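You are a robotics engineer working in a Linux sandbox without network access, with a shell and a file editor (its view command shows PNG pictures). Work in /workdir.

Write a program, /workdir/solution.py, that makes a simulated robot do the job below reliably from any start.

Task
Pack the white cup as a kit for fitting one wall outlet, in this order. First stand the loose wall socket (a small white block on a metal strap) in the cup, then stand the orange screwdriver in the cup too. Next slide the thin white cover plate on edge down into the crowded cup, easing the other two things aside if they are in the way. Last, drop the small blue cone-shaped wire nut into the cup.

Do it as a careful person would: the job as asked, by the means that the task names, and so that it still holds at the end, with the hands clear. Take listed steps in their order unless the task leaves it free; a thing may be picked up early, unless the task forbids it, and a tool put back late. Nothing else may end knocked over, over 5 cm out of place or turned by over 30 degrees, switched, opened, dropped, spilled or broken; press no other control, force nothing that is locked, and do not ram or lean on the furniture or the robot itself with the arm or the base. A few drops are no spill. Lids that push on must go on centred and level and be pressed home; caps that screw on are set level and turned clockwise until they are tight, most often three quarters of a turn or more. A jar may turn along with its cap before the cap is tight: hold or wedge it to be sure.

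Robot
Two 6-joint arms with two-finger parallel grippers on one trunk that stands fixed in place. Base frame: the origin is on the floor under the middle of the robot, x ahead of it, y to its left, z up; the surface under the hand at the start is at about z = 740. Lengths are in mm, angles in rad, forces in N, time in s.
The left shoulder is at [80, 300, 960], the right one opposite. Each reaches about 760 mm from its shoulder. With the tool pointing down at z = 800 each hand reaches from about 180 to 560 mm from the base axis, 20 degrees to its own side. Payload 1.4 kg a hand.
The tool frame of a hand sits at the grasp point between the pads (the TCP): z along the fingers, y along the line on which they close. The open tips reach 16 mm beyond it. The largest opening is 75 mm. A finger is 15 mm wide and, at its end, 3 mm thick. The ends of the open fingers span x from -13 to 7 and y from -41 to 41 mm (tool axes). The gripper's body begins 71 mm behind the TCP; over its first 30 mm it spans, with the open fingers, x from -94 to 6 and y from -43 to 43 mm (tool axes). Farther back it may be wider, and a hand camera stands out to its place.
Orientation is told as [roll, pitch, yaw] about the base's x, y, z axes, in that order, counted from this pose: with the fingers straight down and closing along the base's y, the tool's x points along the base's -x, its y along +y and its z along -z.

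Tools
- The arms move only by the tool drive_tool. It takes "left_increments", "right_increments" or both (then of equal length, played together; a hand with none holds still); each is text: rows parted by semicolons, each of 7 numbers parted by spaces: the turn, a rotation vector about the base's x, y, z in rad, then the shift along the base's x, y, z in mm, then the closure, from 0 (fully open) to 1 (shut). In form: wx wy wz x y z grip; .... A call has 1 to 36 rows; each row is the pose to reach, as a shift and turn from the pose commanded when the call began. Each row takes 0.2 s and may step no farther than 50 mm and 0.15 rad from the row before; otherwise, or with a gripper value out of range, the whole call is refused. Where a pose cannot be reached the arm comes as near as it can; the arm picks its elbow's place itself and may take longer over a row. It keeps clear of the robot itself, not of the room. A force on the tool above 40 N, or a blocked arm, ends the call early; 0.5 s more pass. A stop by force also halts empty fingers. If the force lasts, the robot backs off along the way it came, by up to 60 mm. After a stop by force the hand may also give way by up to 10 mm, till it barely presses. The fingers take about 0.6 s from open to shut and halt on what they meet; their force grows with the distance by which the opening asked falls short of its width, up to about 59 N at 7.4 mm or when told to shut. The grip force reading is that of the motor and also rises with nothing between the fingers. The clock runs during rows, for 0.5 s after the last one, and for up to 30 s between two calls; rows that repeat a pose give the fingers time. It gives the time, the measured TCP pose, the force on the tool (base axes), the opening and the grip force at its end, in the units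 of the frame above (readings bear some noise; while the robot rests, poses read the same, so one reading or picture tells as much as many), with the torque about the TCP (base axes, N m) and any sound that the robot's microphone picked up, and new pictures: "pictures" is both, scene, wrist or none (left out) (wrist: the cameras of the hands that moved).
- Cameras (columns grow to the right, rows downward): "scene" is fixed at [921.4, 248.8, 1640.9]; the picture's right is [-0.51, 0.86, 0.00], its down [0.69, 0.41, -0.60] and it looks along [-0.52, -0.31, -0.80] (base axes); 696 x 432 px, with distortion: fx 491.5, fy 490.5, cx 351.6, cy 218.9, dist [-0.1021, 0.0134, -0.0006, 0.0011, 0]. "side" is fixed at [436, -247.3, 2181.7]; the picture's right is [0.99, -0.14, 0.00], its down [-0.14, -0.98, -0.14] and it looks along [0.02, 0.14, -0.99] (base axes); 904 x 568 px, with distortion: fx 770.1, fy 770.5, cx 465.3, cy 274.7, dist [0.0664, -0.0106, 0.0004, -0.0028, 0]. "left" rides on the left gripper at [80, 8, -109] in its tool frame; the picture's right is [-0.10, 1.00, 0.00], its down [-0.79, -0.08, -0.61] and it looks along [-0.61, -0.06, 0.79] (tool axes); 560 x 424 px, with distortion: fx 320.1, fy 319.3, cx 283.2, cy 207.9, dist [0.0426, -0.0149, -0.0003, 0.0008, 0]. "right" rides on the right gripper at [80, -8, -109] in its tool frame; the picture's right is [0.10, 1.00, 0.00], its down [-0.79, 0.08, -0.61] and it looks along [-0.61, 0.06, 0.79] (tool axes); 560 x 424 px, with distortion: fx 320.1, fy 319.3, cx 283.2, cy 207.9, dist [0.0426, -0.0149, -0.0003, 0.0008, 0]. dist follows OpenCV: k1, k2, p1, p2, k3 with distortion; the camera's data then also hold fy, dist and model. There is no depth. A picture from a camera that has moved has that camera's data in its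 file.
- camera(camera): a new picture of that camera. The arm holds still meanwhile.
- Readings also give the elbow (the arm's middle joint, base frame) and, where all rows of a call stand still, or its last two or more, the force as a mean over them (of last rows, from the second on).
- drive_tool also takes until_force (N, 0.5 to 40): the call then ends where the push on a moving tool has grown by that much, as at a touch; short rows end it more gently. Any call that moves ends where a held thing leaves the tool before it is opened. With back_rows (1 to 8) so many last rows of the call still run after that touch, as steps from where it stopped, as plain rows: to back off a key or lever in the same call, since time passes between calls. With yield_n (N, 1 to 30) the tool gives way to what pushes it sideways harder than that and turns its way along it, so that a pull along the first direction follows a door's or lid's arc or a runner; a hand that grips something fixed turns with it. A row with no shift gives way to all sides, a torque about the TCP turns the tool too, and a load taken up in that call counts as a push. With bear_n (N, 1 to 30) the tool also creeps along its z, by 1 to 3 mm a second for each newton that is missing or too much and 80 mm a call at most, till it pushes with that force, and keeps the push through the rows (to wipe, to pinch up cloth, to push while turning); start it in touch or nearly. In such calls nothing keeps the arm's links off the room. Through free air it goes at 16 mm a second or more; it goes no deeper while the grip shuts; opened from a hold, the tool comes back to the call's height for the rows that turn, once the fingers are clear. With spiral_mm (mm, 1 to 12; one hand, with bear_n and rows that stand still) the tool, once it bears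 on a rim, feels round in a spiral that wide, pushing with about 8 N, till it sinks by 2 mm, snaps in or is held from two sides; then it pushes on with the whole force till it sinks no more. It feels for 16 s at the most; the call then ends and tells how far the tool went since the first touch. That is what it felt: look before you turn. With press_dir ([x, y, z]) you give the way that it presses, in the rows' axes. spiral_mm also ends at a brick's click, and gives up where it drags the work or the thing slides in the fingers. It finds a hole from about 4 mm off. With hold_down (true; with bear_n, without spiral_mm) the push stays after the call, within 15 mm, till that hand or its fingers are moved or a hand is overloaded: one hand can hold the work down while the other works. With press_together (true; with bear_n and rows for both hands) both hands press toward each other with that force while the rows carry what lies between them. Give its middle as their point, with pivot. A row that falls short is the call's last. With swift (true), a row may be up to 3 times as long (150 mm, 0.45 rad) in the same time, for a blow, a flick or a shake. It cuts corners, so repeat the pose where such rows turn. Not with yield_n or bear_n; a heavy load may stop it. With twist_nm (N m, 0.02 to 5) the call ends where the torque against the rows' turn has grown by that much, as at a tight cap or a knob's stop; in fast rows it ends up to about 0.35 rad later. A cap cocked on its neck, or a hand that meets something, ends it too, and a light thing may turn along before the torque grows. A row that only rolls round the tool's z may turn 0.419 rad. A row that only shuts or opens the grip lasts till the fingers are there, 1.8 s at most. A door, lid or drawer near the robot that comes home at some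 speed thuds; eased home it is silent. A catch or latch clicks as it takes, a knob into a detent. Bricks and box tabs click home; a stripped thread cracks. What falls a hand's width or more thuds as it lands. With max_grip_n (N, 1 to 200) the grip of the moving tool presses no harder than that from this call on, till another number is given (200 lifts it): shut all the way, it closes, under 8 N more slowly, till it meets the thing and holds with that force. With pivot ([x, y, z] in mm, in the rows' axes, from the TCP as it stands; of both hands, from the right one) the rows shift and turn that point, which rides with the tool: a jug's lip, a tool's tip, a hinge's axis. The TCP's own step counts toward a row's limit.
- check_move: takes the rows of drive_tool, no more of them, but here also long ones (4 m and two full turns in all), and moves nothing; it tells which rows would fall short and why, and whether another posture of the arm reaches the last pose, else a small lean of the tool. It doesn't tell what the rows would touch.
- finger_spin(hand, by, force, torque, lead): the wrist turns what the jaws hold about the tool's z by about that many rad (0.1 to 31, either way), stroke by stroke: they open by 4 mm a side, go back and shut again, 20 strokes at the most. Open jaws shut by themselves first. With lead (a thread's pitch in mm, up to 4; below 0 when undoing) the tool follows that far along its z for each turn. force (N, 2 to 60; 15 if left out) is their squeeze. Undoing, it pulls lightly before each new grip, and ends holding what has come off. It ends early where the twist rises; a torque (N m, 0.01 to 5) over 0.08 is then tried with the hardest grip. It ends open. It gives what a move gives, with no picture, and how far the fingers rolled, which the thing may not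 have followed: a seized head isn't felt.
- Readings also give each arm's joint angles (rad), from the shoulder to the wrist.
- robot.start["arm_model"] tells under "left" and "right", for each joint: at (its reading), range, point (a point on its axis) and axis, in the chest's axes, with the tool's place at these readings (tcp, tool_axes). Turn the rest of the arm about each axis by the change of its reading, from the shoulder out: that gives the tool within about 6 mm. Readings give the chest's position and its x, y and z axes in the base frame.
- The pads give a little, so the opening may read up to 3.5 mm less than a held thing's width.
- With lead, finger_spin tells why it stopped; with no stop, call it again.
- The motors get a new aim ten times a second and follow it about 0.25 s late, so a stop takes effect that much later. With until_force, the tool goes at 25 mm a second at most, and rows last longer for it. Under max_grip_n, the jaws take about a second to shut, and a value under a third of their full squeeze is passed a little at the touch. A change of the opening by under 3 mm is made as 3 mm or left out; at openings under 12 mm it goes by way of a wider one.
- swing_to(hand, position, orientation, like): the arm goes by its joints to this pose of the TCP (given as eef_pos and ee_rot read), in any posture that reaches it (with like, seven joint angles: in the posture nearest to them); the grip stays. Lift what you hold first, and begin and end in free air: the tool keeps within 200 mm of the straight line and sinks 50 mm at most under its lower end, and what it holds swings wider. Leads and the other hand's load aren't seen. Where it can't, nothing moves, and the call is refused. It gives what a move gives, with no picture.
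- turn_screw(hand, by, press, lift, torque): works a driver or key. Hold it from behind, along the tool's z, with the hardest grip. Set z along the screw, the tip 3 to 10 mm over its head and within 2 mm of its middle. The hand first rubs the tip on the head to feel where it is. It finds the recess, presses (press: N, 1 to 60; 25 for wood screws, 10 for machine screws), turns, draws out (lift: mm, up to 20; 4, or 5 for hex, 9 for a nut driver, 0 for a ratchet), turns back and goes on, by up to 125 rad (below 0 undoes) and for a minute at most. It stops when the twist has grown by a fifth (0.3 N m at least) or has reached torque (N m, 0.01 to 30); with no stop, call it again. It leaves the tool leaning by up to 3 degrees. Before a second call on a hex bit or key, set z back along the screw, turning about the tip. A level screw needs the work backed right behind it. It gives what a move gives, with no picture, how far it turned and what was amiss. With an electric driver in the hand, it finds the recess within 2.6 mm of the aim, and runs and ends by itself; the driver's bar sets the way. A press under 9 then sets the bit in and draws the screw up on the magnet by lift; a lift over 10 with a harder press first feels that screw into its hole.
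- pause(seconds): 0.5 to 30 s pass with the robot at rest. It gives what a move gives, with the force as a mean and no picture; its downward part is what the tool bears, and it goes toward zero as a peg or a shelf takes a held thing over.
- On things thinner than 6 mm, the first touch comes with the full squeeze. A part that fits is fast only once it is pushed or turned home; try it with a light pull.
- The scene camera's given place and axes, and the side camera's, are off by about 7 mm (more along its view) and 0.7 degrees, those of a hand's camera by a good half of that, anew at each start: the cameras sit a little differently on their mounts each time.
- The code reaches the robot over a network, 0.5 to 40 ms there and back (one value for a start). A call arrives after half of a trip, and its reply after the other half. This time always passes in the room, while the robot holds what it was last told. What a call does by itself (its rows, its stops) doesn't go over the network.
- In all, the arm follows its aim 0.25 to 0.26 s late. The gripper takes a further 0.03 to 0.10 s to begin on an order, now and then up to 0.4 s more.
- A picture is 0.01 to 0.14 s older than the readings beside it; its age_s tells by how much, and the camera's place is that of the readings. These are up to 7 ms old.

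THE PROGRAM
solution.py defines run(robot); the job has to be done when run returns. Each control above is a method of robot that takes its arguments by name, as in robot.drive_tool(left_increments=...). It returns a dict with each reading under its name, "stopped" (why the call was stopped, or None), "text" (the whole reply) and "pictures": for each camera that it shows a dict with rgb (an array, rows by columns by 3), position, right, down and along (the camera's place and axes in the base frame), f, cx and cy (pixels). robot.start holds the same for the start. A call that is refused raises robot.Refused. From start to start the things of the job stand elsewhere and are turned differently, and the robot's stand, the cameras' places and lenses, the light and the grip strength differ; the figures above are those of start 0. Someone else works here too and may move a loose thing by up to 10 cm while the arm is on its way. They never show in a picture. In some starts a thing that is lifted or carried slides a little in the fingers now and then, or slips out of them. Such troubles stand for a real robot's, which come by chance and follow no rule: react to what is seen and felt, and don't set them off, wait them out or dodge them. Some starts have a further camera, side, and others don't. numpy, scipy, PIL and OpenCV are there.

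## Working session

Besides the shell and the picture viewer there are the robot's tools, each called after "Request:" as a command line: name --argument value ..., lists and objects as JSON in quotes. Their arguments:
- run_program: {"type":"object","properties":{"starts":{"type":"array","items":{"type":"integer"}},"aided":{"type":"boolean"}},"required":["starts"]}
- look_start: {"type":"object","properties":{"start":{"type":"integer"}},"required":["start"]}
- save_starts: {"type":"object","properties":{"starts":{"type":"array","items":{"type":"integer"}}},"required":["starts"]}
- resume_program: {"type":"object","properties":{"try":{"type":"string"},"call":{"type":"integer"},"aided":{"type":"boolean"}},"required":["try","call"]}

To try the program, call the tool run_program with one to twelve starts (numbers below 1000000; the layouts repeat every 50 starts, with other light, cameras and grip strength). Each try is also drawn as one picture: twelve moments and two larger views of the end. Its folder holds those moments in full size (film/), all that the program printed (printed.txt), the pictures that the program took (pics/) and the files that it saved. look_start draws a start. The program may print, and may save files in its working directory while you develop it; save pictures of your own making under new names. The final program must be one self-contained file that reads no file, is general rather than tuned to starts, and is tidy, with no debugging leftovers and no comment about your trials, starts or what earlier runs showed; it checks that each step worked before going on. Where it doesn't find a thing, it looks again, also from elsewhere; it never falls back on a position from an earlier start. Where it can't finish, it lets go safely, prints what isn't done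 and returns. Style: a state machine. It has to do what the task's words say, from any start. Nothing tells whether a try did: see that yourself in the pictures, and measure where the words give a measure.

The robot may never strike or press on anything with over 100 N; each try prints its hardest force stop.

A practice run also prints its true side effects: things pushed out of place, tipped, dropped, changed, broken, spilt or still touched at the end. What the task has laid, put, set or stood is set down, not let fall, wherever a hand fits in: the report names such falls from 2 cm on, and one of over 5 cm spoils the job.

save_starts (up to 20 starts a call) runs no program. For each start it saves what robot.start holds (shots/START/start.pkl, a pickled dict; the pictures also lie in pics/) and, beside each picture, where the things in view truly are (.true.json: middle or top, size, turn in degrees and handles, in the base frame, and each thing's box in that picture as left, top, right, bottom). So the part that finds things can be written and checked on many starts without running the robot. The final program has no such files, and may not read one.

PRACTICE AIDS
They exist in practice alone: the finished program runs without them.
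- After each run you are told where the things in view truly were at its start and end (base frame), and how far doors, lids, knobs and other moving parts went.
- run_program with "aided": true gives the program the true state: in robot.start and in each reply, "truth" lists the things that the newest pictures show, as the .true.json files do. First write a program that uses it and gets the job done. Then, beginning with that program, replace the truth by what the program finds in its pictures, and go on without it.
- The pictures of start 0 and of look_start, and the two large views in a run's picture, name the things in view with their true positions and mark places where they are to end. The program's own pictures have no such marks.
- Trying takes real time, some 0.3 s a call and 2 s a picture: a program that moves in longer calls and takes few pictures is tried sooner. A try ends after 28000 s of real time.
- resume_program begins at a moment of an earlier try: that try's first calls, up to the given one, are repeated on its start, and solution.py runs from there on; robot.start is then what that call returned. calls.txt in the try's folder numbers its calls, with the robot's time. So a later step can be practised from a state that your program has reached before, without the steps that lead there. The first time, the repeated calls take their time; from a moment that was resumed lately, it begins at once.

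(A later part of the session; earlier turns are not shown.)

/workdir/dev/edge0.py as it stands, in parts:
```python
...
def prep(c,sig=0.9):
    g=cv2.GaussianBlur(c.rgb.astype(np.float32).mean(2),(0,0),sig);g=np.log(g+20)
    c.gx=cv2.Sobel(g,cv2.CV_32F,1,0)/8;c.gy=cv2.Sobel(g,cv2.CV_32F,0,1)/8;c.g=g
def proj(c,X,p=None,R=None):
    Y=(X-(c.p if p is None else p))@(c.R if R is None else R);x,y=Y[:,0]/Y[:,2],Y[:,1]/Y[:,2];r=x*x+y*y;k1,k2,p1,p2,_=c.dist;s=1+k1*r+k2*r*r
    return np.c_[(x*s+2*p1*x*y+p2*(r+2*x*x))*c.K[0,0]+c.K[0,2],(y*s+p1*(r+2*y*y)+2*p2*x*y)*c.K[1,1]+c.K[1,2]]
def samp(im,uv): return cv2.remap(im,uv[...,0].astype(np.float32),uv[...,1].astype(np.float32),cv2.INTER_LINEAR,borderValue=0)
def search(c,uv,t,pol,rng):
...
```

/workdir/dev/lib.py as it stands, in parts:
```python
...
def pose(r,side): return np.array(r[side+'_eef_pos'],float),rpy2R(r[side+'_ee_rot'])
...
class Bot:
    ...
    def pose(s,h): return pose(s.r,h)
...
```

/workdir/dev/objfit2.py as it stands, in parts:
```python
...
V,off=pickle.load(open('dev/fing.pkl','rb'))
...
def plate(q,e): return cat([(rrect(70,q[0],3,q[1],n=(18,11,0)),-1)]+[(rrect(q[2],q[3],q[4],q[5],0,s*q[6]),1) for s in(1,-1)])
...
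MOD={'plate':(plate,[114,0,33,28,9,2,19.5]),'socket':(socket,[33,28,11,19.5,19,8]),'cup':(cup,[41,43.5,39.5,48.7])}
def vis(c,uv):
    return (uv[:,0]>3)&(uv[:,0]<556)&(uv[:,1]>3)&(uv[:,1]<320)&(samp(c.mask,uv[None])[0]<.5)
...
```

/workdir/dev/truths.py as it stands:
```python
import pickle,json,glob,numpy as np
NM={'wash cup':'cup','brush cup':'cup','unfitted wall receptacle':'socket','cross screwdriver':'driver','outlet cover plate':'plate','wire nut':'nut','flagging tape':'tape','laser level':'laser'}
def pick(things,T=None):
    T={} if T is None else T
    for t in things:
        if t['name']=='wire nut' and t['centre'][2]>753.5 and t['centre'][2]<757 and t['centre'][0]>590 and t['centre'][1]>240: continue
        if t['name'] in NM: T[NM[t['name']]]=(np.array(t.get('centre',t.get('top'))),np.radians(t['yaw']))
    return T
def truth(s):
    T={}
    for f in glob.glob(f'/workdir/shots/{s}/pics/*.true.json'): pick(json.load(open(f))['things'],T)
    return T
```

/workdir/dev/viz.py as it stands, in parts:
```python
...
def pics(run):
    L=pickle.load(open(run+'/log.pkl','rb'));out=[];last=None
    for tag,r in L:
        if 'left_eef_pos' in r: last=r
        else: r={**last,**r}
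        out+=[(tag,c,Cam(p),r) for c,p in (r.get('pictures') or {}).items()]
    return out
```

```bash
cd /workdir/dev; cat fingfit.py objfit2.py; cat rect.py
```

```text
from edge0 import *
D=[] # (key, cam in tool frame, opening)
def add(key,n,c,r):
    p,R=pose(r,n);c.p=(c.p-p)@R;c.R=R.T@c.R;prep(c);D.append((key,c,r[n+'_opening'],n))
for s in (2,4,7,13,17,25):
    for tag,n,c,r in pics(f'runs/004_start{s}'):
        if tag in('survey','closed') and n in SG: add((s,n),n,c,r)
for s in range(40):
    st=pickle.load(open(f'shots/{s}/start.pkl','rb'))
    for n in SG: add((s,n),n,Cam(st['pictures'][n]),st)
keys=sorted({d[0] for d in D})
# vertices: outer edge a,b,c ; inner edge d,e,f ; x,y(out),z
V0=np.array([[6,2.5,16],[6,6,-3],[6,24,-47],[6,0,16],[-9,0,16],[-50,1,-30.]])
SEG=[(0,1,8,1),(1,2,14,1),(4,5,14,-1),(3,0,3,1),(4,3,3,1)]
def model(V,op):
    X=[];T=[];P=[]
    for sg in(1,-1):
        W=V*[1,sg,1]+[0,sg*op/2,0]
        for a,b,n,pl in SEG:
            if a==4 and op<30: continue
            x,t=line(W[a],W[b],n);X.append(x);T.append(t);P.append(np.full(n,pl*sg))
    return np.vstack(X),np.vstack(T),np.concatenate(P)
off={k:np.zeros(6) for k in keys}
def pr(c,X,o): return proj(c,X,c.p+o[:3],rv(o[3:]/100)@c.R)
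# coarse
for k in keys:
    best=None
    G=np.stack(np.meshgrid(np.arange(-10,11,1.),np.arange(-10,11,1.),np.arange(-8,9,2.)),-1).reshape(-1,3)
    sc=np.zeros(len(G))
    for kk,c,op,n in D:
        if kk!=k or op<70: continue
        X,T,P=model(V0,op);t=proj(c,X+T)-proj(c,X);t/=np.linalg.norm(t,axis=1,keepdims=True)
        uv=proj(c,(X[None]-G[:,None]).reshape(-1,3)).reshape(len(G),-1,2)
        gx,gy=[cv2.GaussianBlur(g,(0,0),2) for g in(c.gx,c.gy)]
        sc+=np.tanh((samp(gx,uv)*t[:,1]-samp(gy,uv)*t[:,0])*P/0.1).mean(1)
    off[k][:3]=G[sc.argmax()]
V=V0.copy()
for it,rng in enumerate((6,5,4,3,2,2,2,2)):
    M=[]
    for k,c,op,n in D:
        X,T,P=model(V,op);uv=pr(c,X,off[k]);M.append(search(c,uv,pr(c,X+T,off[k])-uv,P,rng))
    def res(V,idx,o=None):
        return np.concatenate([((pr(D[i][1],model(V,D[i][2])[0],off[D[i][0]] if o is None else o)-M[i][0])*M[i][1]).sum(1)*M[i][2] for i in idx])
    for k in keys:
        idx=[i for i,d in enumerate(D) if d[0]==k]
        off[k]=least_squares(lambda o:np.r_[res(V,idx,o)/np.sqrt(len(idx)),o[:3]/10,o[3:]/1.2],off[k],loss='soft_l1',f_scale=.5).x
    m=np.mean(list(off.values()),0)
    for k in keys: off[k]-=m
    V=V-m[:3]
    sol=least_squares(lambda v:np.r_[res(v.reshape(-1,3),range(len(D))),(v-V0.ravel())*.15],V.ravel(),loss='soft_l1',f_scale=.5,max_nfev=6);V=sol.x.reshape(-1,3)
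    print(it,np.round(m,2),np.round(np.median(np.abs(sol.fun)),3),np.round(V,1).tolist())
O=np.array([off[k] for k in keys]);np.set_printoptions(precision=2);print(O.std(0),np.abs(O).max(0))
for n in SG: print(n,np.mean([off[k] for k in keys if k[1]==n],0))
pickle.dump((V,off),open('dev/fing.pkl','wb'))
ims=[]
for i in (2,3,20,70):
    k,c,op,n=D[i];im=cv2.resize((255*(c.rgb/255.)**0.55).astype(np.uint8)[:,:,::-1],None,fx=3,fy=3,interpolation=cv2.INTER_CUBIC)
    for u in pr(c,model(V,op)[0],off[k]): cv2.circle(im,tuple(np.round((u+.5)*3).astype(int)),1,(0,255,0),-1)
    ims.append(im[450:950,350:1350])
mont(ims,2,'dev/m1.png',0.8)
from edge0 import *
V,off=pickle.load(open('dev/fing.pkl','rb'))
def rrect(a,b,rad,z,cx=0,cy=0,n=(4,4,2)):
    X=[];T=[]
    for k in range(4):
        A,B=(a,b) if k%2==0 else (b,a);M=Rz(k*np.pi/2)
        x,t=line([A/2,-B/2+rad,z],[A/2,B/2-rad,z],n[k%2]);X.append(x@M.T);T.append(t@M.T)
        if n[2]:
            an=(np.arange(n[2])+.5)/n[2]*np.pi/2
            X.append(np.c_[A/2-rad+rad*np.cos(an),B/2-rad+rad*np.sin(an),0*an+z]@M.T);T.append(np.c_[-np.sin(an),np.cos(an),0*an]@M.T)
    return np.vstack(X)+[cx,cy,0],np.vstack(T)
def cat(L): return np.vstack([l[0][0] for l in L]),np.vstack([l[0][1] for l in L]),np.concatenate([np.full(len(l[0][0]),l[1]) for l in L])
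def ring(r,z,n=40): a=np.arange(n)*2*np.pi/n;return np.c_[r*np.cos(a),r*np.sin(a),0*a+z],np.c_[-np.sin(a),np.cos(a),0*a]
def plate(q,e): return cat([(rrect(70,q[0],3,q[1],n=(18,11,0)),-1)]+[(rrect(q[2],q[3],q[4],q[5],0,s*q[6]),1) for s in(1,-1)])
def socket(q,e): return cat([(rrect(q[0],q[1],3,q[2],0,s*q[3],n=(6,7,0)),-1) for s in(1,-1)]+[(line([a*q[4]/2,s*38,q[5]],[a*q[4]/2,s*50,q[5]],3),0) for a in(1,-1) for s in(1,-1)]+[(line([-8,s*52,q[5]],[8,s*52,q[5]],5),0) for s in(1,-1)])
def cup(q,e):
    L=[(ring(q[0],0),1),(ring(q[3],0),-1)]
    a=np.arctan2(e[1],e[0]);b=np.arccos(min(1,41/np.hypot(*e[:2])))
    for s in(1,-1): L.append((line(hor(a+s*b)*q[1]+[0,0,-25],hor(a+s*b)*q[2]+[0,0,-100],12),0))
    return cat(L)
MOD={'plate':(plate,[114,0,33,28,9,2,19.5]),'socket':(socket,[33,28,11,19.5,19,8]),'cup':(cup,[41,43.5,39.5,48.7])}
def vis(c,uv):
    return (uv[:,0]>3)&(uv[:,0]<556)&(uv[:,1]>3)&(uv[:,1]<320)&(samp(c.mask,uv[None])[0]<.5)
for name in sys.argv[1:]:
    f,q0=MOD[name];q=np.array(q0,float);D=[]
    for s in (2,4,7,13,17,25):
        T=pickle.load(open(f'runs/004_start{s}/T.pkl','rb'))
        for tag,n,c,r in pics(f'runs/004_start{s}'):
            if tag!=name: continue
            p,R=pose(r,n);o=off[(s,n)];c.p=c.p+R@o[:3];c.R=R@rv(o[3:]/100)@R.T@c.R;prep(c)
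            m=np.zeros(c.g.shape,np.uint8)
            for sg in(1,-1):
                W=np.array([[8,1.6,14],[8,6,-14],[8,25,-56],[-60,0,-50],[-4,-.6,13],[7,-.2,14]])*[1,sg,1]+[0,sg*37.5,0]
                cv2.fillPoly(m,[proj(c,W@R.T+p).astype(np.int32)],1)
            c.mask=cv2.dilate(m,np.ones((9,9))).astype(np.float32)
            P0=T[name][0]+([0,0,850-T[name][0][2]] if name=='cup' else 0);R0_=Rz(T[name][1])
            D.append(dict(c=c,s=s,n=n,p=p,R=R,P0=P0,R0=R0_,x=np.zeros(6),r=r))
    def pts(d,q,x):
        Rm=rv(x[3:]/100)@d['R0'];X,T,P=f(q,(d['c'].p-d['P0'])@d['R0']);return X@Rm.T+d['P0']+x[:3],T@Rm.T,P
    for d in D:
        c=d['c'];G=np.stack(np.meshgrid(np.arange(-20,21,1.),np.arange(-20,21,1.),[-8,-4,0,4,8]),-1).reshape(-1,3)
        X,T,P=pts(d,q,d['x']);t=proj(c,X+T)-proj(c,X);t/=np.linalg.norm(t,axis=1,keepdims=True)
        uv=proj(c,(X[None]+G[:,None]).reshape(-1,3)).reshape(len(G),-1,2)
        gx,gy=[cv2.GaussianBlur(g*(1-c.mask),(0,0),1.5) for g in(c.gx,c.gy)]
        d['x'][:3]=G[np.tanh((samp(gx,uv)*t[:,1]-samp(gy,uv)*t[:,0])*-P/0.03).mean(1).argmax()]
    for it,rng in enumerate((5,4,3,2.5,2,2,2)):
        for d in D:
            c=d['c'];X,T,P=pts(d,q,d['x']);uv=proj(c,X);m,n,w=search(c,uv,proj(c,X+T)-uv,-P,rng);d['M']=m,n,w*vis(c,uv)
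        def res(d,q,x): m,n,w=d['M'];return ((proj(d['c'],pts(d,q,x)[0])-m)*n).sum(1)*w
        def allres(v):
            q=v[:len(q0)];return np.concatenate([np.r_[res(d,q,v[len(q0)+6*i:][:6]),v[len(q0)+6*i:][:6]/[9,9,9,5,5,5]] for i,d in enumerate(D)]+[(q-q0)*.05])
        if it<3:
            for d in D: d['x']=least_squares(lambda x:np.r_[res(d,q,x),x/[9,9,9,5,5,5]],d['x'],loss='soft_l1',f_scale=.4).x
        else:
            N=len(D[0]['M'][2])+6;S=np.zeros((N*len(D)+len(q0),len(q0)+6*len(D)));S[:,:len(q0)]=1
            for i in range(len(D)): S[i*N:(i+1)*N,len(q0)+6*i:len(q0)+6*i+6]=1
            v=least_squares(allres,np.r_[q,np.concatenate([d['x'] for d in D])],loss='soft_l1',f_scale=.4,jac_sparsity=S,max_nfev=25).x
            q=v[:len(q0)]
            for i,d in enumerate(D): d['x']=v[len(q0)+6*i:][:6]
    print(name,np.round(q,2).tolist())
    ims=[]
    for d in D:
        x=d['x'];E=rv(x[3:]/100).T   # true hand = E*(read - seen obj) + true obj
        tp=E@(d['p']-d['P0']-x[:3])+d['P0']
        print(d['s'],d['n'][0],'tcp err',tp-d['p'],'rot err(tool)',np.degrees(vr(E)@d['R']),'obj shift',x[:3],'res %.2f'%np.abs(res(d,q,x)).mean(),'q',np.round(q6(d['r'],d['n']),1))
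        c=d['c'];im=cv2.resize(c.rgb[:,:,::-1],None,fx=2,fy=2,interpolation=cv2.INTER_CUBIC);uv=proj(c,pts(d,q,x)[0])
        for u in uv: cv2.circle(im,tuple(np.round((u+.5)*2).astype(int)),1,(0,255,0),-1)
        m=np.clip(uv.mean(0)*2-190,0,[1120-380,848-380]).astype(int);ims.append(im[m[1]:m[1]+380,m[0]:m[0]+380])
    mont(ims[:20],5,f'dev/m_{name}.png',0.9)
from edge0 import *
V,off=pickle.load(open('dev/fing.pkl','rb'))
out={'driver':[],'nut':[]}
for s in (4,7,13,17,25):
    T=pickle.load(open(f'runs/004_start{s}/T.pkl','rb'))
    for tag,n,c,r in pics(f'runs/004_start{s}'):
        if tag not in out: continue
        p,R=pose(r,n);o=off[(s,n)];c.p=c.p+R@o[:3];c.R=R@rv(o[3:]/100)@R.T@c.R
        P,y=T[tag]
        if tag=='driver': a=hor(y);W,H,k=125,32,4
        else: a=np.array([0,0,1.]);W,H,k=25,22,4
        b=unit(np.cross(a,c.p-P))
        U,Vv=np.meshgrid(np.arange(-W,W,1/k),np.arange(-H,H,1/k))
        uv=proj(c,(P+U[...,None]*a+Vv[...,None]*b).reshape(-1,3)).reshape(*U.shape,2).astype(np.float32)
        im=cv2.remap(c.rgb[:,:,::-1],uv[...,0],uv[...,1],cv2.INTER_CUBIC)
        for x in range(0,2*W,10): cv2.line(im,(x*k,0),(x*k,12 if x%50==0 else 5),(0,255,255))
        out[tag].append(im)
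mont(out['driver'][:6],2,'dev/m1.png',0.95);a=cv2.imread('dev/m1.png');mont(out['nut'],10,'dev/m2.png',0.95);b=cv2.imread('dev/m2.png');cv2.imwrite('dev/m1.png',np.vstack([a,b]))
```

View /workdir/start0/pics/000_scene.png

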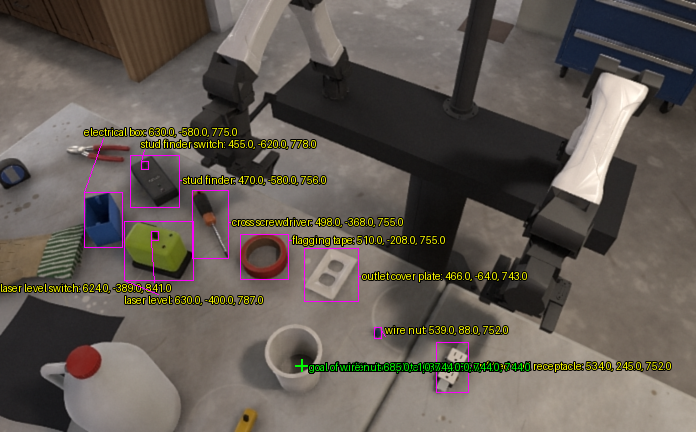

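```bash
cd /workdir; ls runs/004_start2 runs/004_start2/pics | head -60; cat runs/004_start2/printed.txt | head -30; cat shots/0/pics/000_scene.true.json | python3 -c "
import json,sys
for t in json.load(sys.stdin)['things']: print(t)"
```

```text
runs/004_start2:
T.pkl
calls.txt
film
film.png
log.pkl
pics
printed.txt
solution.py

runs/004_start2/pics:
000_left.json
000_left.png
000_right.json
000_right.png
000_scene.json
000_scene.png
000_side.json
000_side.png
003_scene.json
003_scene.png
004_side.json
004_side.png
005_left.json
005_left.png
006_right.json
006_right.png
007_left.json
007_left.png
008_left.json
008_left.png
011_left.json
011_left.png
013_left.json
013_left.png
018_left.json
018_left.png
022_left.json
022_left.png
026_left.json
026_left.png
030_left.json
030_left.png
033_left.json
033_left.png
038_left.json
038_left.png
042_left.json
042_left.png
046_left.json
046_left.png
048_left.json
048_left.png
052_right.json
052_right.png
053_right.json
053_right.png
056_right.json
056_right.png
058_right.json
{'name': 'unfitted wall receptacle', 'centre': [534.0, 245.0, 752.0], 'size': [33.0, 104.0, 25.0], 'yaw': 89.0, 'tilt': 0, 'foot_top_z': [740.0, 765.0], 'box': [436, 342, 468, 392]}
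{'name': 'wash cup', 'top': [685.0, -1.0, 744.0], 'size': [55.0, 55.0], 'yaw': -170.0}
{'name': 'cross screwdriver', 'centre': [498.0, -368.0, 755.0], 'size': [204.0, 34.0, 31.0], 'yaw': 60.0, 'tilt': 0, 'foot_top_z': [740.0, 771.0], 'handles': [[470.0, -417.0, 755.0]], 'box': [192, 190, 228, 258]}
{'name': 'outlet cover plate', 'centre': [466.0, -64.0, 743.0], 'size': [70.0, 114.0, 6.0], 'yaw': -87.0, 'tilt': 0, 'foot_top_z': [740.0, 746.0], 'box': [304, 248, 358, 301]}
{'name': 'wire nut', 'centre': [539.0, 88.0, 752.0], 'size': [20.0, 15.0, 25.0], 'yaw': -148.0, 'tilt': 0, 'foot_top_z': [740.0, 765.0], 'box': [374, 327, 381, 338]}
{'name': 'flagging tape', 'centre': [510.0, -208.0, 755.0], 'size': [100.0, 100.0, 30.0], 'yaw': -90.0, 'tilt': 0, 'foot_top_z': [740.0, 770.0], 'box': [240, 234, 288, 279]}
{'name': 'pendulum lock', 'centre': [589.0, -390.0, 787.0], 'handles': [[584.0, -392.0, 786.0]], 'moves': 'turns', 'axis': [-0.26, 0.97, 0.0], 'pivot': [595.0, -389.0, 790.0], 'now': -0.0, 'shut_open': [0.0, 44.0]}
{'name': 'laser level switch', 'centre': [624.0, -389.0, 841.0], 'handles': [[623.0, -390.0, 846.0]], 'moves': 'turns', 'axis': [-0.26, 0.97, 0.0], 'pivot': [627.0, -388.0, 835.0], 'now': -0.0, 'shut_open': [0.0, 44.0], 'box': [151, 231, 158, 240]}
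{'name': 'laser level', 'centre': [630.0, -400.0, 787.0], 'size': [120.0, 70.0, 95.0], 'yaw': -75.0, 'tilt': 0, 'foot_top_z': [740.0, 835.0], 'box': [124, 221, 193, 280]}
{'name': 'stud finder', 'centre': [470.0, -580.0, 756.0], 'size': [150.0, 64.0, 32.0], 'yaw': 70.0, 'tilt': 0, 'foot_top_z': [740.0, 772.0], 'box': [130, 155, 179, 207]}
{'name': 'wire nut', 'centre': [704.0, 374.0, 755.0], 'size': [20.0, 15.0, 25.0], 'yaw': -97.0, 'tilt': 0, 'foot_top_z': [743.0, 768.0]}
{'name': 'stud finder switch', 'centre': [455.0, -620.0, 778.0], 'handles': [[455.0, -622.0, 782.0]], 'moves': 'turns', 'axis': [-0.94, 0.34, 0.0], 'pivot': [456.0, -618.0, 772.0], 'now': -0.0, 'shut_open': [0.0, 44.0], 'box': [141, 161, 148, 169]}
{'name': 'wire nut', 'centre': [732.0, 342.0, 755.0], 'size': [20.0, 15.0, 25.0], 'yaw': -87.0, 'tilt': 0, 'foot_top_z': [743.0, 768.0]}
{'name': 'wire nut', 'centre': [704.0, 469.0, 755.0], 'size': [20.0, 15.0, 25.0], 'yaw': -180.0, 'tilt': 0, 'foot_top_z': [743.0, 768.0]}
{'name': 'wire nut', 'centre': [732.0, 438.0, 755.0], 'size': [20.0, 15.0, 25.0], 'yaw': -175.0, 'tilt': 0, 'foot_top_z': [743.0, 768.0]}
{'name': 'electrical box', 'centre': [630.0, -580.0, 775.0], 'size': [58.0, 95.0, 70.0], 'yaw': -40.0, 'tilt': 0, 'foot_top_z': [740.0, 810.0], 'box': [84, 192, 122, 247]}
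```

```bash
cd /workdir; cat > dev/lay.py <<'E'
import sys;sys.path.insert(0,'/workdir/dev')
from lib import *
from truths import truth
for s in range(40):
    T=truth(s)
    f=lambda k,o=0:'%s %4d %4d %4d'%(k[:3],T[k][0][0],T[k][0][1],(np.degrees(T[k][1])+o+180)%360-180) if k in T else k[:3]+' ?'
    c=T['cup'][0]
    print('%2d'%s,'cup %d %d r%d'%(c[0],c[1],np.hypot(c[0]-60,c[1]-300)),'|',f('socket',90),'|',f('plate',90),'|',f('driver'),'|',f('nut')[:13],'|',f('tape')[:13])
E
python3 dev/lay.py
```

```text
 0 cup 685 -1 r693 | soc  534  245  179 | pla  466  -64    3 | dri  498 -368   60 | nut  539   88 | tap  510 -208
 1 cup 617 90 r595 | soc  572  374  -24 | pla  398   94  -26 | dri  479 -243  -73 | nut  375  205 | tap  510  -60
 2 cup 612 130 r577 | soc  488  303  -35 | pla  397   82  -18 | dri  392 -214  161 | nut  469  193 | tap  460  -45
 3 cup 559 162 r517 | soc  539  317  162 | pla  376  163  -29 | dri  402 -210  152 | nut  357  253 | tap  460   -7
 4 cup 448 171 r408 | soc  424  350   -4 | pla  289   11  -98 | dri  348 -294   24 | nut  398  301 | tap  410  -58
 5 cup 580 70 r568 | soc  514  179   23 | pla  366    3   27 | dri  448 -369   77 | nut  457   17 | tap  460 -190
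 6 cup 536 234 r480 | soc  495  473   30 | pla  370  183  -57 | dri  517 -177 -113 | nut  372  381 | tap  460   36
 7 cup 645 90 r621 | soc  435  319  120 | pla  482   47   76 | dri  481 -330   91 | nut  322  178 | tap  490 -140
 8 cup 591 68 r579 | soc  512  386  -85 | pla  445   66 -153 | dri  401 -158  107 | nut  586  206 | tap  510  -79
 9 cup 608 188 r559 | soc  297  400  138 | pla  302  151   29 | dri  350 -265  135 | nut  512  258 | tap  410   18
10 cup 578 115 r550 | soc  490  397   89 | pla  390   41  169 | dri  396 -301   30 | nut  541  232 | tap  460 -101
11 cup 653 136 r615 | soc  460  399  -82 | pla  357   64    0 | dri  378 -304  -50 | nut  319  318 | tap  460  -34
12 cup 635 239 r578 | soc  374  423 -112 | pla  477  138  -83 | dri  458 -288    4 | nut  455  318 | tap  510  -31
13 cup 476 349 r418 | soc  391  567  125 | pla  331  221   52 | dri  321 -116   82 | nut  441  256 | tap  410   67
14 cup 653 162 r608 | soc  413  332  -23 | pla  510  114  -96 | dri  488 -232   69 | nut  499  387 | tap  510  -27
15 cup 601 232 r545 | soc  423  449   82 | pla  421  221   46 | dri  453 -271  -66 | nut  379  329 | tap  510    0
16 cup 602 354 r544 | soc  424  437   62 | pla  451  280   80 | dri  507 -173  -83 | nut  502  403 | tap  510   57
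17 cup 485 -8 r524 | soc  450  227  155 | pla  315   95  166 | dri  345 -298   97 | nut  466  106 | tap  475 -140
18 cup 538 46 r541 | soc  443  379 -169 | pla  401   50  118 | dri  348 -326  117 | nut  373  208 | tap  460 -142
19 cup 670 54 r657 | soc  472  331 -103 | pla  486  -61  -11 | dri  392 -251  -92 | nut  534   35 | tap  560 -190
20 cup 625 133 r589 | soc  430  485 -173 | pla  477  211 -161 | dri  402  -66   -7 | nut  462  365 | tap  460   46
21 cup 578 -8 r602 | soc  400  292   91 | pla  382   40   44 | dri  356 -317  -23 | nut  284  181 | tap  453 -140
22 cup 530 104 r509 | soc  363  234   -7 | pla  420  133   88 | dri  399 -299  137 | nut  545  185 | tap  460  -94
23 cup 534 83 r521 | soc  340  413   88 | pla  295  262  114 | dri  376 -110   12 | nut  444  380 | tap  410   38
24 cup 647 60 r634 | soc  562  230  134 | pla  458   35    9 | dri  411 -227   89 | nut  391  300 | tap  513  -90
25 cup 528 103 r507 | soc  377  227   50 | pla  344  -67   79 | dri  372 -338 -136 | nut  435   47 | tap  460  -90
26 cup 674 -34 r698 | soc  450  314 -150 | pla  419  -84  -93 | dri  421 -300 -138 | nut  428  121 | tap  544 -140
27 cup 625 -124 r706 | soc  339   69  -19 | pla  356  -87   84 | dri  393 -353 -168 | nut  387  165 | tap  460 -220
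28 cup 541 165 r499 | soc  423  373   18 | pla  405  220   80 | dri  423 -229 -110 | nut  328  322 | tap  460   12
29 cup 567 57 r562 | soc  496  353   21 | pla  382   34  -28 | dri  332 -272   -1 | nut  477  127 | tap  476 -140
30 cup 602 161 r559 | soc  423  382  128 | pla  345   65 -102 | dri  332 -136  -99 | nut  424  163 | tap  460  -37
31 cup 569 266 r510 | soc  351  385  -30 | pla  365  181   21 | dri  425 -211    3 | nut  433  321 | tap  460   -8
32 cup 609 -64 r658 | soc  539  176 -165 | pla  391   -4 -173 | dri  377 -342  -29 | nut  518   42 | tap  460 -190
33 cup 672 43 r663 | soc  628  365 -119 | pla  500   16  133 | dri  532 -282  170 | nut  489  192 | tap  568 -140
34 cup 537 219 r483 | soc  520  511  -22 | pla  342  150  106 | dri  348 -230   89 | nut  415  295 | tap  460   31
35 cup 491 100 r475 | soc  459  255   59 | pla  452  -10    0 | dri  444 -241   93 | nut  623  181 | tap  542 -140
36 cup 482 147 r448 | soc  482  450 -140 | pla  356  124   11 | dri  338  -37 -109 | nut  372  216 | tap  460   11
37 cup 509 117 r484 | soc  410  219 -177 | pla  332  -20 -174 | dri  486 -282    8 | nut  354  155 | tap  483 -140
38 cup 562 122 r532 | soc  411  223    0 | pla  359   50  105 | dri  318 -368  -88 | nut  434  116 | tap  410  -88
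39 cup 550 84 r535 | soc  386  219   84 | pla  339  -78   88 | dri  320 -304   48 | nut  445  180 | tap  449 -140
```

Request:
run_program --starts '[13]' --aided true

```text
start 13: the program ran to its end; ended at 44 s after 56 calls; force stops 0; side effects: none; picture: runs/006_start13/film.png
truly, at the start (base frame, mm): unfitted wall receptacle middle [391.0, 567.0, 752.0], turned 35.0 degrees; wash cup top [476.0, 349.0, 744.0], turned 10.0 degrees; cross screwdriver middle [321.0, -116.0, 755.0], turned 82.0 degrees; outlet cover plate middle [331.0, 221.0, 743.0], turned -38.0 degrees; wire nut middle [441.0, 256.0, 752.0], turned -122.0 degrees; pendulum lock middle [489.0, -340.0, 787.0], turned to -0.0 degrees (shut 0.0, open 44.0); laser level switch middle [524.0, -339.0, 841.0], turned to -0.0 degrees (shut 0.0, open 44.0); laser level middle [530.0, -350.0, 787.0], turned -75.0 degrees; stud finder middle [370.0, -530.0, 756.0], turned 70.0 degrees; electrical box middle [530.0, -530.0, 775.0], turned -40.0 degrees; flagging tape middle [410.0, 67.0, 755.0], turned -90.0 degrees; brush cup middle [476.0, 349.0, 795.0], turned 10.0 degrees; nine-volt battery middle [600.0, 600.0, 748.0], turned -77.0 degrees; water jug middle [805.0, -159.0, 869.0], turned -60.0 degrees; battery cover middle [616.0, 710.0, 778.0], turned to -0.0 degrees (shut 0.0, open 110.0); wire nut middle [604.0, 519.0, 755.0], turned -180.0 degrees
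truly, at the end (base frame, mm): unfitted wall receptacle middle [391.0, 567.0, 752.0], turned 35.0 degrees; wash cup top [476.0, 349.0, 744.0], turned 10.0 degrees; cross screwdriver middle [321.0, -116.0, 755.0], turned 82.0 degrees; outlet cover plate middle [331.0, 221.0, 743.0], turned -38.0 degrees; wire nut middle [441.0, 256.0, 752.0], turned -122.0 degrees; pendulum lock middle [489.0, -340.0, 787.0], turned to -0.0 degrees (shut 0.0, open 44.0); laser level switch middle [524.0, -339.0, 841.0], turned to -0.0 degrees (shut 0.0, open 44.0); laser level middle [530.0, -350.0, 787.0], turned -75.0 degrees; flagging tape middle [410.0, 67.0, 755.0], turned -90.0 degrees; brush cup middle [476.0, 349.0, 795.0], turned 10.0 degrees; stud finder middle [370.0, -530.0, 756.0], turned 70.0 degrees; electrical box middle [530.0, -530.0, 775.0], turned -40.0 degrees; wire nut middle [604.0, 424.0, 755.0], turned -97.0 degrees; wire nut middle [632.0, 392.0, 755.0], turned -87.0 degrees; wire nut middle [660.0, 361.0, 755.0], turned -171.0 degrees; parts tray middle [660.0, 440.0, 754.0], turned -90.0 degrees
truly, parts that move: pendulum lock turns from 0 (shut) to 44 (open) degrees: -0 at the start, -0 to -0 on the way, -0 at the end; laser level switch turns from 0 (shut) to 44 (open) degrees: -0 at the start, -0 to -0 on the way, -0 at the end; battery cover turns from 0 (shut) to 110 (open) degrees: -0 at the start, -0 to -0 on the way, -0 at the end
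```

```bash
cd /workdir; cat > dev/back.py <<'E'
from edge0 import *
import sys
src=open('dev/objfit2.py').read().split("for name in sys.argv")[0];exec(src)
run='runs/006_start13';T=pickle.load(open(run+'/T.pkl','rb'))
q=np.array([114,0.7,32,27,10,1.5,19.5]);o=off[(13,'left')];x=None;P0=T['plate'][0];R0_=Rz(T['plate'][1])
rec=pickle.load(open(run+'/rec.pkl','rb'));k=0
np.set_printoptions(precision=2,suppress=True,linewidth=200)
for tag,n,c,r in pics(run):
    if tag[0]!='j': continue
    p,R=pose(r,n);c.p=c.p+R@o[:3];c.R=R@rv(o[3:]/100)@R.T@c.R;prep(c)
    m=np.zeros(c.g.shape,np.uint8)
    for sg in(1,-1):
        W=np.array([[8,1.6,14],[8,6,-14],[8,25,-56],[-60,0,-50],[-4,-.6,13],[7,-.2,14]])*[1,sg,1]+[0,sg*37.5,0]
        cv2.fillPoly(m,[proj(c,W@R.T+p).astype(np.int32)],1)
    c.mask=cv2.dilate(m,np.ones((9,9))).astype(np.float32)
    def pts(x):
        Rm=rv(x[3:]/100)@R0_;X,Tn,P=plate(q,None);return X@Rm.T+P0+x[:3],Tn@Rm.T,P
    if x is None:
        x=np.zeros(6)
        G=np.stack(np.meshgrid(np.arange(-20,21,1.),np.arange(-20,21,1.),[-8,-4,0,4,8]),-1).reshape(-1,3)
        X,Tn,P=pts(x);t=proj(c,X+Tn)-proj(c,X);t/=np.linalg.norm(t,axis=1,keepdims=True)
        uv=proj(c,(X[None]+G[:,None]).reshape(-1,3)).reshape(len(G),-1,2)
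        gx,gy=[cv2.GaussianBlur(g*(1-c.mask),(0,0),1.5) for g in(c.gx,c.gy)]
        x[:3]=G[np.tanh((samp(gx,uv)*t[:,1]-samp(gy,uv)*t[:,0])*-P/0.03).mean(1).argmax()]
    for rng in (6,5,4,3,2,2,2):
        X,Tn,P=pts(x);uv=proj(c,X);mm,nn,w=search(c,uv,proj(c,X+Tn)-uv,-P,rng);w=w*vis(c,uv)
        x=least_squares(lambda x:np.r_[((proj(c,pts(x)[0])-mm)*nn).sum(1)*w,x/30],x,loss='soft_l1',f_scale=.4).x
    j,qc,qr=rec[k];k+=1
    if k==1: q0=qr
    print(tag,'cmd %.2f'%np.degrees(qc[j]-q0[j]),'read-cmd',np.degrees(qr-qc),'obj shift',x[:3],np.degrees(x[3:]/100))
E
cd /workdir; PYTHONPATH=dev python3 dev/back.py
```

```text
Traceback (most recent call last):
  File "/workdir/dev/back.py", line 1, in <module>
    from edge0 import *
  File "/workdir/dev/edge0.py", line 2, in <module>
    from viz import *
  File "/workdir/dev/viz.py", line 2, in <module>
    from lib import *
  File "/workdir/dev/lib.py", line 1, in <module>
    import numpy as np, pickle, cv2
ModuleNotFoundError: No module named 'cv2'
```

```bash
cd /workdir; echo $PYTHONPATH; python3 dev/back.py
```

```text
j0 cmd 0.45 read-cmd [-0.45 -0.2   0.15 -0.31  0.34 -0.1 ] obj shift [-0.88 -2.03 -0.7 ] [-0.47  0.43 -0.34]
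j0 cmd 1.02 read-cmd [-0.34 -0.26  0.26 -0.37  0.33  0.01] obj shift [-0.53 -2.36 -1.03] [-0.4   0.09 -0.18]
j0 cmd 0.45 read-cmd [-0.1  -0.23  0.19 -0.22  0.33 -0.15] obj shift [-0.17 -0.92 -1.2 ] [-0.32 -0.11  0.18]
j0 cmd -0.41 read-cmd [ 0.02 -0.14  0.12 -0.11  0.31 -0.09] obj shift [-0.15 -0.59 -1.  ] [-0.36  0.1   0.09]
j0 cmd -1.27 read-cmd [-0.03 -0.12 -0.04  0.25  0.3  -0.2 ] obj shift [ 0.03 -0.79 -1.01] [-0.55  0.23 -0.04]
j0 cmd -2.13 read-cmd [-0.11 -0.18  0.03  0.07  0.32 -0.22] obj shift [-0.18 -0.64 -0.7 ] [-0.69  0.23 -0.1 ]
j0 cmd -2.99 read-cmd [ 0.08 -0.11 -0.06  0.15  0.3  -0.09] obj shift [-0.1  -0.89 -0.95] [-0.78  0.17 -0.17]
j0 cmd -2.13 read-cmd [-0.5  -0.13 -0.01  0.11  0.31 -0.21] obj shift [-0.41 -2.37 -0.79] [-0.77  0.16 -0.48]
j0 cmd -1.27 read-cmd [-0.45 -0.16  0.01  0.13  0.31 -0.22] obj shift [-0.52 -2.08 -0.68] [-0.68  0.27 -0.56]
j1 cmd 1.92 read-cmd [-0.23 -0.55  0.12  0.05  0.03 -0.13] obj shift [-0.91 -1.65 -1.11] [-0.56  0.43 -0.44]
j1 cmd 2.49 read-cmd [-0.2  -0.45  0.02  0.11  0.07 -0.1 ] obj shift [-0.7  -2.02 -0.65] [-0.65  0.21 -0.48]
j1 cmd 1.92 read-cmd [-0.22  0.09  0.02  0.22  0.18 -0.12] obj shift [-0.68 -2.22 -0.59] [-0.66  0.38 -0.38]
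j1 cmd 1.06 read-cmd [-0.09  0.54  0.07  0.16  0.05 -0.11] obj shift [-0.4  -2.25 -0.58] [-0.47  0.2  -0.33]
j1 cmd 0.20 read-cmd [-0.16  0.67  0.    0.08  0.04 -0.16] obj shift [-0.56 -1.95 -0.36] [-0.64  0.18 -0.33]
j1 cmd -0.66 read-cmd [-0.12  0.4  -0.01  0.13  0.05 -0.12] obj shift [-0.27 -2.15 -0.57] [-0.59  0.28 -0.33]
j1 cmd -1.52 read-cmd [-0.16  1.03 -0.03  0.27  0.07 -0.15] obj shift [-0.24 -2.16 -0.39] [-0.64  0.25 -0.34]
j1 cmd -0.66 read-cmd [-0.18  0.19 -0.02  0.    0.08 -0.05] obj shift [-0.37 -1.74 -0.9 ] [-0.73  0.35 -0.42]
j1 cmd 0.20 read-cmd [-0.18 -0.41 -0.02 -0.14  0.08 -0.17] obj shift [-0.52 -1.71 -0.6 ] [-0.64  0.41 -0.37]
j2 cmd 1.57 read-cmd [-0.12  0.01 -0.46 -0.1   0.11 -0.13] obj shift [-0.66 -2.06 -0.85] [-0.51  0.35 -0.23]
j2 cmd 2.15 read-cmd [-0.08 -0.05 -0.02 -0.37  0.03 -0.1 ] obj shift [-0.76 -2.13 -0.76] [-0.61  0.41 -0.38]
j2 cmd 1.57 read-cmd [-0.07 -0.08  0.54 -0.22  0.01 -0.08] obj shift [-0.77 -2.16 -0.39] [-0.58  0.49 -0.48]
j2 cmd 0.71 read-cmd [-0.15 -0.04  0.41 -0.07  0.05 -0.05] obj shift [-0.58 -2.12 -0.75] [-0.69  0.22 -0.36]
j2 cmd -0.15 read-cmd [-0.06 -0.04  0.47 -0.09 -0.03 -0.06] obj shift [-0.09 -2.11 -0.54] [-0.72  0.2  -0.41]
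j2 cmd -1.01 read-cmd [-0.19 -0.09  0.35  0.03  0.07 -0.07] obj shift [-0.29 -1.76 -0.61] [-0.84  0.4  -0.37]
j2 cmd -1.86 read-cmd [-0.08 -0.11  0.62  0.01  0.03 -0.07] obj shift [ 0.05 -2.17 -0.83] [-0.51 -0.   -0.26]
j2 cmd -1.01 read-cmd [-0.1  -0.05 -0.24 -0.06 -0.02 -0.08] obj shift [-0.34 -1.8  -0.91] [-0.52  0.1  -0.21]
j2 cmd -0.15 read-cmd [-0.35 -0.07 -0.16 -0.03  0.17 -0.24] obj shift [-0.26 -1.02 -0.64] [-0.68  0.18 -0.23]
j3 cmd 2.89 read-cmd [-0.26 -0.07  0.1  -0.06  0.12 -0.05] obj shift [-0.92 -1.45 -0.86] [-0.5   0.44 -0.13]
j3 cmd 3.75 read-cmd [-0.01 -0.1   0.13 -0.3  -0.07 -0.03] obj shift [-1.04 -1.8  -0.63] [-0.58  0.52 -0.45]
j3 cmd 2.89 read-cmd [-0.15 -0.07  0.11  0.21  0.09 -0.06] obj shift [-0.49 -1.98 -1.04] [-0.71  0.26 -0.36]
j3 cmd 1.60 read-cmd [-0.11 -0.12  0.2   0.19 -0.   -0.01] obj shift [-0.59 -1.89 -0.99] [-0.66  0.19 -0.35]
j3 cmd 0.31 read-cmd [-0.04 -0.11  0.21  0.13 -0.03  0.07] obj shift [-0.19 -2.1  -0.82] [-0.73  0.18 -0.34]
j3 cmd -0.98 read-cmd [-0.04 -0.16  0.21  0.14  0.01 -0.03] obj shift [-0.33 -1.87 -0.86] [-0.83  0.23 -0.39]
j3 cmd -2.27 read-cmd [-0.07 -0.06  0.14  0.19  0.03  0.02] obj shift [-0.28 -1.98 -0.63] [-0.65  0.29 -0.41]
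j3 cmd -0.98 read-cmd [-0.07 -0.08  0.14 -0.15  0.05 -0.05] obj shift [-0.34 -1.99 -0.9 ] [-0.51  0.27 -0.32]
j3 cmd 0.31 read-cmd [-0.16  0.    0.18 -0.1   0.17 -0.04] obj shift [-0.51 -1.57 -0.92] [-0.77  0.42 -0.4 ]
j4 cmd 2.24 read-cmd [-0.14 -0.07  0.17  0.01 -0.05 -0.03] obj shift [-0.83 -2.24 -0.67] [-0.74  0.45 -0.3 ]
j4 cmd 3.10 read-cmd [-0.11 -0.05  0.22 -0.13 -0.09 -0.12] obj shift [-0.88 -2.45 -0.55] [-0.47  0.22 -0.1 ]
j4 cmd 2.24 read-cmd [-0.16 -0.06  0.24 -0.2   0.31 -0.05] obj shift [-0.17 -1.42 -0.75] [-0.75  0.33 -0.26]
j4 cmd 0.95 read-cmd [-0.01 -0.11  0.26 -0.14  0.32 -0.01] obj shift [-0.66 -1.78 -0.52] [-0.45  0.37 -0.2 ]
j4 cmd -0.34 read-cmd [-0.22 -0.12  0.22 -0.08  0.23  0.01] obj shift [-0.18 -0.93 -0.63] [-0.81  0.52 -0.31]
j4 cmd -1.63 read-cmd [ 0.09 -0.01  0.12  0.12  0.22  0.03] obj shift [-0.5  -1.86 -0.86] [-0.48  0.25 -0.43]
j4 cmd -2.92 read-cmd [ 0.1  -0.09  0.22 -0.15  0.33 -0.02] obj shift [-0.67 -1.91 -1.  ] [-0.49  0.24 -0.44]
j4 cmd -1.63 read-cmd [-0.12 -0.05  0.15  0.09 -0.06 -0.01] obj shift [-0.6  -1.38 -0.83] [-0.72  0.31 -0.29]
j4 cmd -0.34 read-cmd [-0.03  0.    0.06 -0.04 -0.29  0.03] obj shift [-0.55 -1.99 -0.59] [-0.79  0.33 -0.37]
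j5 cmd 2.68 read-cmd [-0.06 -0.1   0.17 -0.09 -0.22 -0.42] obj shift [-0.7  -1.64 -0.96] [-0.5   0.28 -0.15]
j5 cmd 3.54 read-cmd [-0.14 -0.07  0.1   0.02 -0.03 -0.9 ] obj shift [-0.13 -1.4  -1.02] [-0.73  0.23 -0.21]
j5 cmd 2.68 read-cmd [-0.07 -0.05  0.08  0.01 -0.15  0.03] obj shift [-0.12 -1.39 -1.02] [-0.7   0.25 -0.3 ]
j5 cmd 1.39 read-cmd [-0.05 -0.03  0.07 -0.01 -0.18  0.48] obj shift [-0.54 -1.46 -0.31] [-0.77  0.51 -0.51]
j5 cmd 0.10 read-cmd [ 0.04 -0.07  0.12 -0.07 -0.15  0.38] obj shift [-0.52 -1.76 -0.85] [-0.7   0.23 -0.42]
j5 cmd -1.19 read-cmd [-0.05 -0.02  0.07 -0.01 -0.14  0.38] obj shift [-0.41 -1.66 -0.77] [-0.76  0.3  -0.35]
j5 cmd -2.48 read-cmd [ 0.01 -0.02  0.07 -0.   -0.09  0.6 ] obj shift [-0.41 -2.21 -0.94] [-0.9   0.29 -0.44]
j5 cmd -1.19 read-cmd [ 0.03 -0.05  0.1  -0.07 -0.13 -0.28] obj shift [-0.68 -2.17 -0.82] [-0.64  0.11 -0.36]
j5 cmd 0.10 read-cmd [-0.09 -0.08  0.05  0.03  0.03 -0.26] obj shift [-0.36 -1.66 -0.78] [-0.8  0.3 -0.2]
```

```bash
cd /workdir; cat > dev/kin1.py <<'E'
from edge0 import *
import sys
src=open('dev/objfit2.py').read().split("for name in sys.argv")[0];exec(src)
Q={'plate':[114,0.7,32,27,10,1.5,19.5],'socket':[32.6,27.7,11.3,19.3,18,7.2],'cup':[41.2,43.6,40,49]}
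OUT=[]
for s in (2,4,7,13,17,25):
    T=pickle.load(open(f'runs/004_start{s}/T.pkl','rb'))
    for tag,n,c,r in pics(f'runs/004_start{s}'):
        if n not in SG or tag=='start': continue
        p,R=pose(r,n);o=off[(s,n)];c.p=c.p+R@o[:3];c.R=R@rv(o[3:]/100)@R.T@c.R;prep(c)
        m=np.zeros(c.g.shape,np.uint8)
        for sg in(1,-1):
            W=np.array([[8,1.6,14],[8,6,-14],[8,25,-56],[-60,0,-50],[-4,-.6,13],[7,-.2,14]])*[1,sg,1]+[0,sg*r[n+'_opening']/2,0]
            cv2.fillPoly(m,[proj(c,W@R.T+p).astype(np.int32)],1)
        c.mask=cv2.dilate(m,np.ones((9,9))).astype(np.float32)
        obs=[]
        for name in Q:
            f=MOD[name][0];q=np.array(Q[name]);P0=T[name][0]+([0,0,850-T[name][0][2]] if name=='cup' else 0);R0_=Rz(T[name][1])
            def pts(x):
                Rm=rv(x[3:]/100)@R0_;X,Tn,P=f(q,(c.p-P0)@R0_);return X@Rm.T+P0+x[:3],Tn@Rm.T,P
            if (P0-c.p)@c.R[:,2]<50: continue
            x=np.zeros(6);X,Tn,P=pts(x)
            if vis(c,proj(c,X)).mean()<.6: continue
            G=np.stack(np.meshgrid(np.arange(-30,31,1.5),np.arange(-30,31,1.5),np.arange(-20,21,5)),-1).reshape(-1,3)
            t=proj(c,X+Tn)-proj(c,X);t/=np.linalg.norm(t,axis=1,keepdims=True)
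            uv=proj(c,(X[None]+G[:,None]).reshape(-1,3)).reshape(len(G),-1,2)
            gx,gy=[cv2.GaussianBlur(g*(1-c.mask),(0,0),1.2) for g in(c.gx,c.gy)]
            x[:3]=G[np.tanh((samp(gx,uv)*t[:,1]-samp(gy,uv)*t[:,0])*-P/0.02).mean(1).argmax()]
            for rng in (4,3,3,2,2,2):
                X,Tn,P=pts(x);uv=proj(c,X);mm,nn,w=search(c,uv,proj(c,X+Tn)-uv,-P,rng);w=w*vis(c,uv)
                so=least_squares(lambda x:np.r_[((proj(c,pts(x)[0])-mm)*nn).sum(1)*w,x/[20,20,20,8,8,8]],x,loss='soft_l1',f_scale=.4);x=so.x
            e=np.abs(so.fun[:-6]);sup=((e<.6)*w).sum()/len(w)
            X=pts(np.zeros(6))[0]
            if sup>.45: obs.append((name,X,mm,nn,w*(e<1.2),P0))
        if obs: OUT.append(dict(s=s,n=n,tag=tag,q=q6(r,n),p=p,R=R,cp=(c.p-p)@R,cR=R.T@c.R,K=c.K,dist=c.dist,obs=obs,chest=(r.get('chest position'),r.get('chest axes'))))
        print(s,n,tag,[o[0] for o in obs],end='; ')
pickle.dump(OUT,open('dev/kinobs.pkl','wb'))
E
time python3 dev/kin1.py
```

```text
2 left survey ['plate', 'socket']; 2 right survey []; 2 left survey ['plate', 'socket']; 2 left closed ['plate', 'socket']; 2 left survey ['plate', 'socket']; 2 left socket ['socket']; 2 left socket ['socket']; 2 left socket ['plate', 'socket']; 2 left nut ['socket']; 2 left nut ['socket']; 2 left plate ['plate']; 2 left plate ['plate', 'socket']; 2 left plate ['plate']; 2 left cup ['cup']; 2 left cup ['cup']; 2 right survey ['plate', 'socket']; 2 right closed ['plate', 'socket']; 2 right survey ['plate']; 2 right plate ['plate', 'socket']; 2 right plate ['plate']; 2 right plate ['plate']; 2 right driver []; 2 right driver []; 2 right cup ['socket', 'cup']; 2 right cup ['socket', 'cup']; 4 left survey ['socket']; 4 right survey []; 4 left survey ['plate', 'socket', 'cup']; 4 left closed ['plate',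 'socket', 'cup']; 4 left survey ['cup']; 4 left socket ['socket']; 4 left socket ['socket']; 4 left socket []; 4 left nut ['plate', 'socket', 'cup']; 4 left nut ['socket']; 4 left plate ['plate']; 4 left plate ['plate']; 4 left plate ['plate']; 4 left cup []; 4 left cup ['cup']; 4 right survey ['plate']; 4 right closed ['plate', 'cup']; 4 right survey []; 4 right plate ['plate']; 4 right plate ['plate']; 4 right plate ['plate']; 4 right driver []; 4 right driver []; 4 right cup ['cup']; 4 right cup ['socket', 'cup']; 7 left survey ['plate', 'socket']; 7 right survey []; 7 left survey ['plate', 'socket']; 7 left closed ['socket']; 7 left survey ['plate']; 7 left socket ['socket']; 7 left socket ['socket']; 7 left socket ['socket']; 7 left nut ['plate', 'socket']; 7 left nut []; 7 left plate ['plate']; 7 left plate []; 7 left plate ['plate']; 7 left cup ['cup']; 7 left cup []; 7 right survey []; 7 right closed ['plate']; 7 right survey ['plate']; 7 right plate ['plate']; 7 right plate ['plate']; 7 right plate ['plate']; 7 right driver []; 7 right driver []; 7 right cup ['cup']; 7 right cup ['cup']; 13 left survey ['plate', 'socket', 'cup']; 13 right survey []; 13 left survey ['plate']; 13 left closed ['plate']; 13 left survey ['cup']; 13 left socket ['socket']; 13 left socket []; 13 left socket ['socket']; 13 left nut ['plate', 'cup']; 13 left nut ['plate', 'socket', 'cup']; 13 left plate ['plate']; 13 left plate ['plate']; 13 left plate ['plate']; 13 left cup ['cup']; 13 left cup ['cup']; 13 right survey []; 13 right closed []; 13 right survey []; 13 right plate ['plate']; 13 right plate ['plate', 'socket']; 13 right plate ['plate']; 13 right driver []; 13 right driver []; 13 right cup ['socket', 'cup']; 13 right cup ['socket', 'cup']; 17 left survey ['plate']; 17 right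 survey []; 17 left survey ['plate', 'socket']; 17 left closed ['plate', 'socket']; 17 left survey ['socket', 'cup']; 17 left socket ['plate']; 17 left socket ['socket']; 17 left socket ['socket']; 17 left nut ['socket']; 17 left nut []; 17 left plate ['plate']; 17 left plate ['plate']; 17 left plate ['plate']; 17 left cup ['cup']; 17 left cup ['cup']; 17 right survey ['plate', 'socket', 'cup']; 17 right closed ['plate', 'socket']; 17 right survey ['cup']; 17 right plate ['plate']; 17 right plate ['plate']; 17 right plate ['plate']; 17 right driver ['plate']; 17 right driver []; 17 right cup []; 17 right cup []; 25 left survey ['socket']; 25 right survey ['plate']; 25 left survey ['plate', 'socket', 'cup']; 25 left closed ['plate', 'socket']; 25 left survey []; 25 left socket ['socket']; 25 left socket ['socket']; 25 left socket ['socket']; 25 left nut ['plate']; 25 left nut []; 25 left plate ['plate']; 25 left plate ['plate']; 25 left plate ['plate']; 25 left cup ['cup']; 25 left cup ['cup']; 25 right survey ['plate', 'socket']; 25 right closed ['plate', 'socket']; 25 right survey ['cup']; 25 right plate ['plate']; 25 right plate ['plate']; 25 right plate ['plate']; 25 right driver []; 25 right driver []; 25 right cup ['cup']; 25 right cup ['socket', 'cup']; 
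real	0m37.187s
user	0m53.690s
sys	0m3.317s
```

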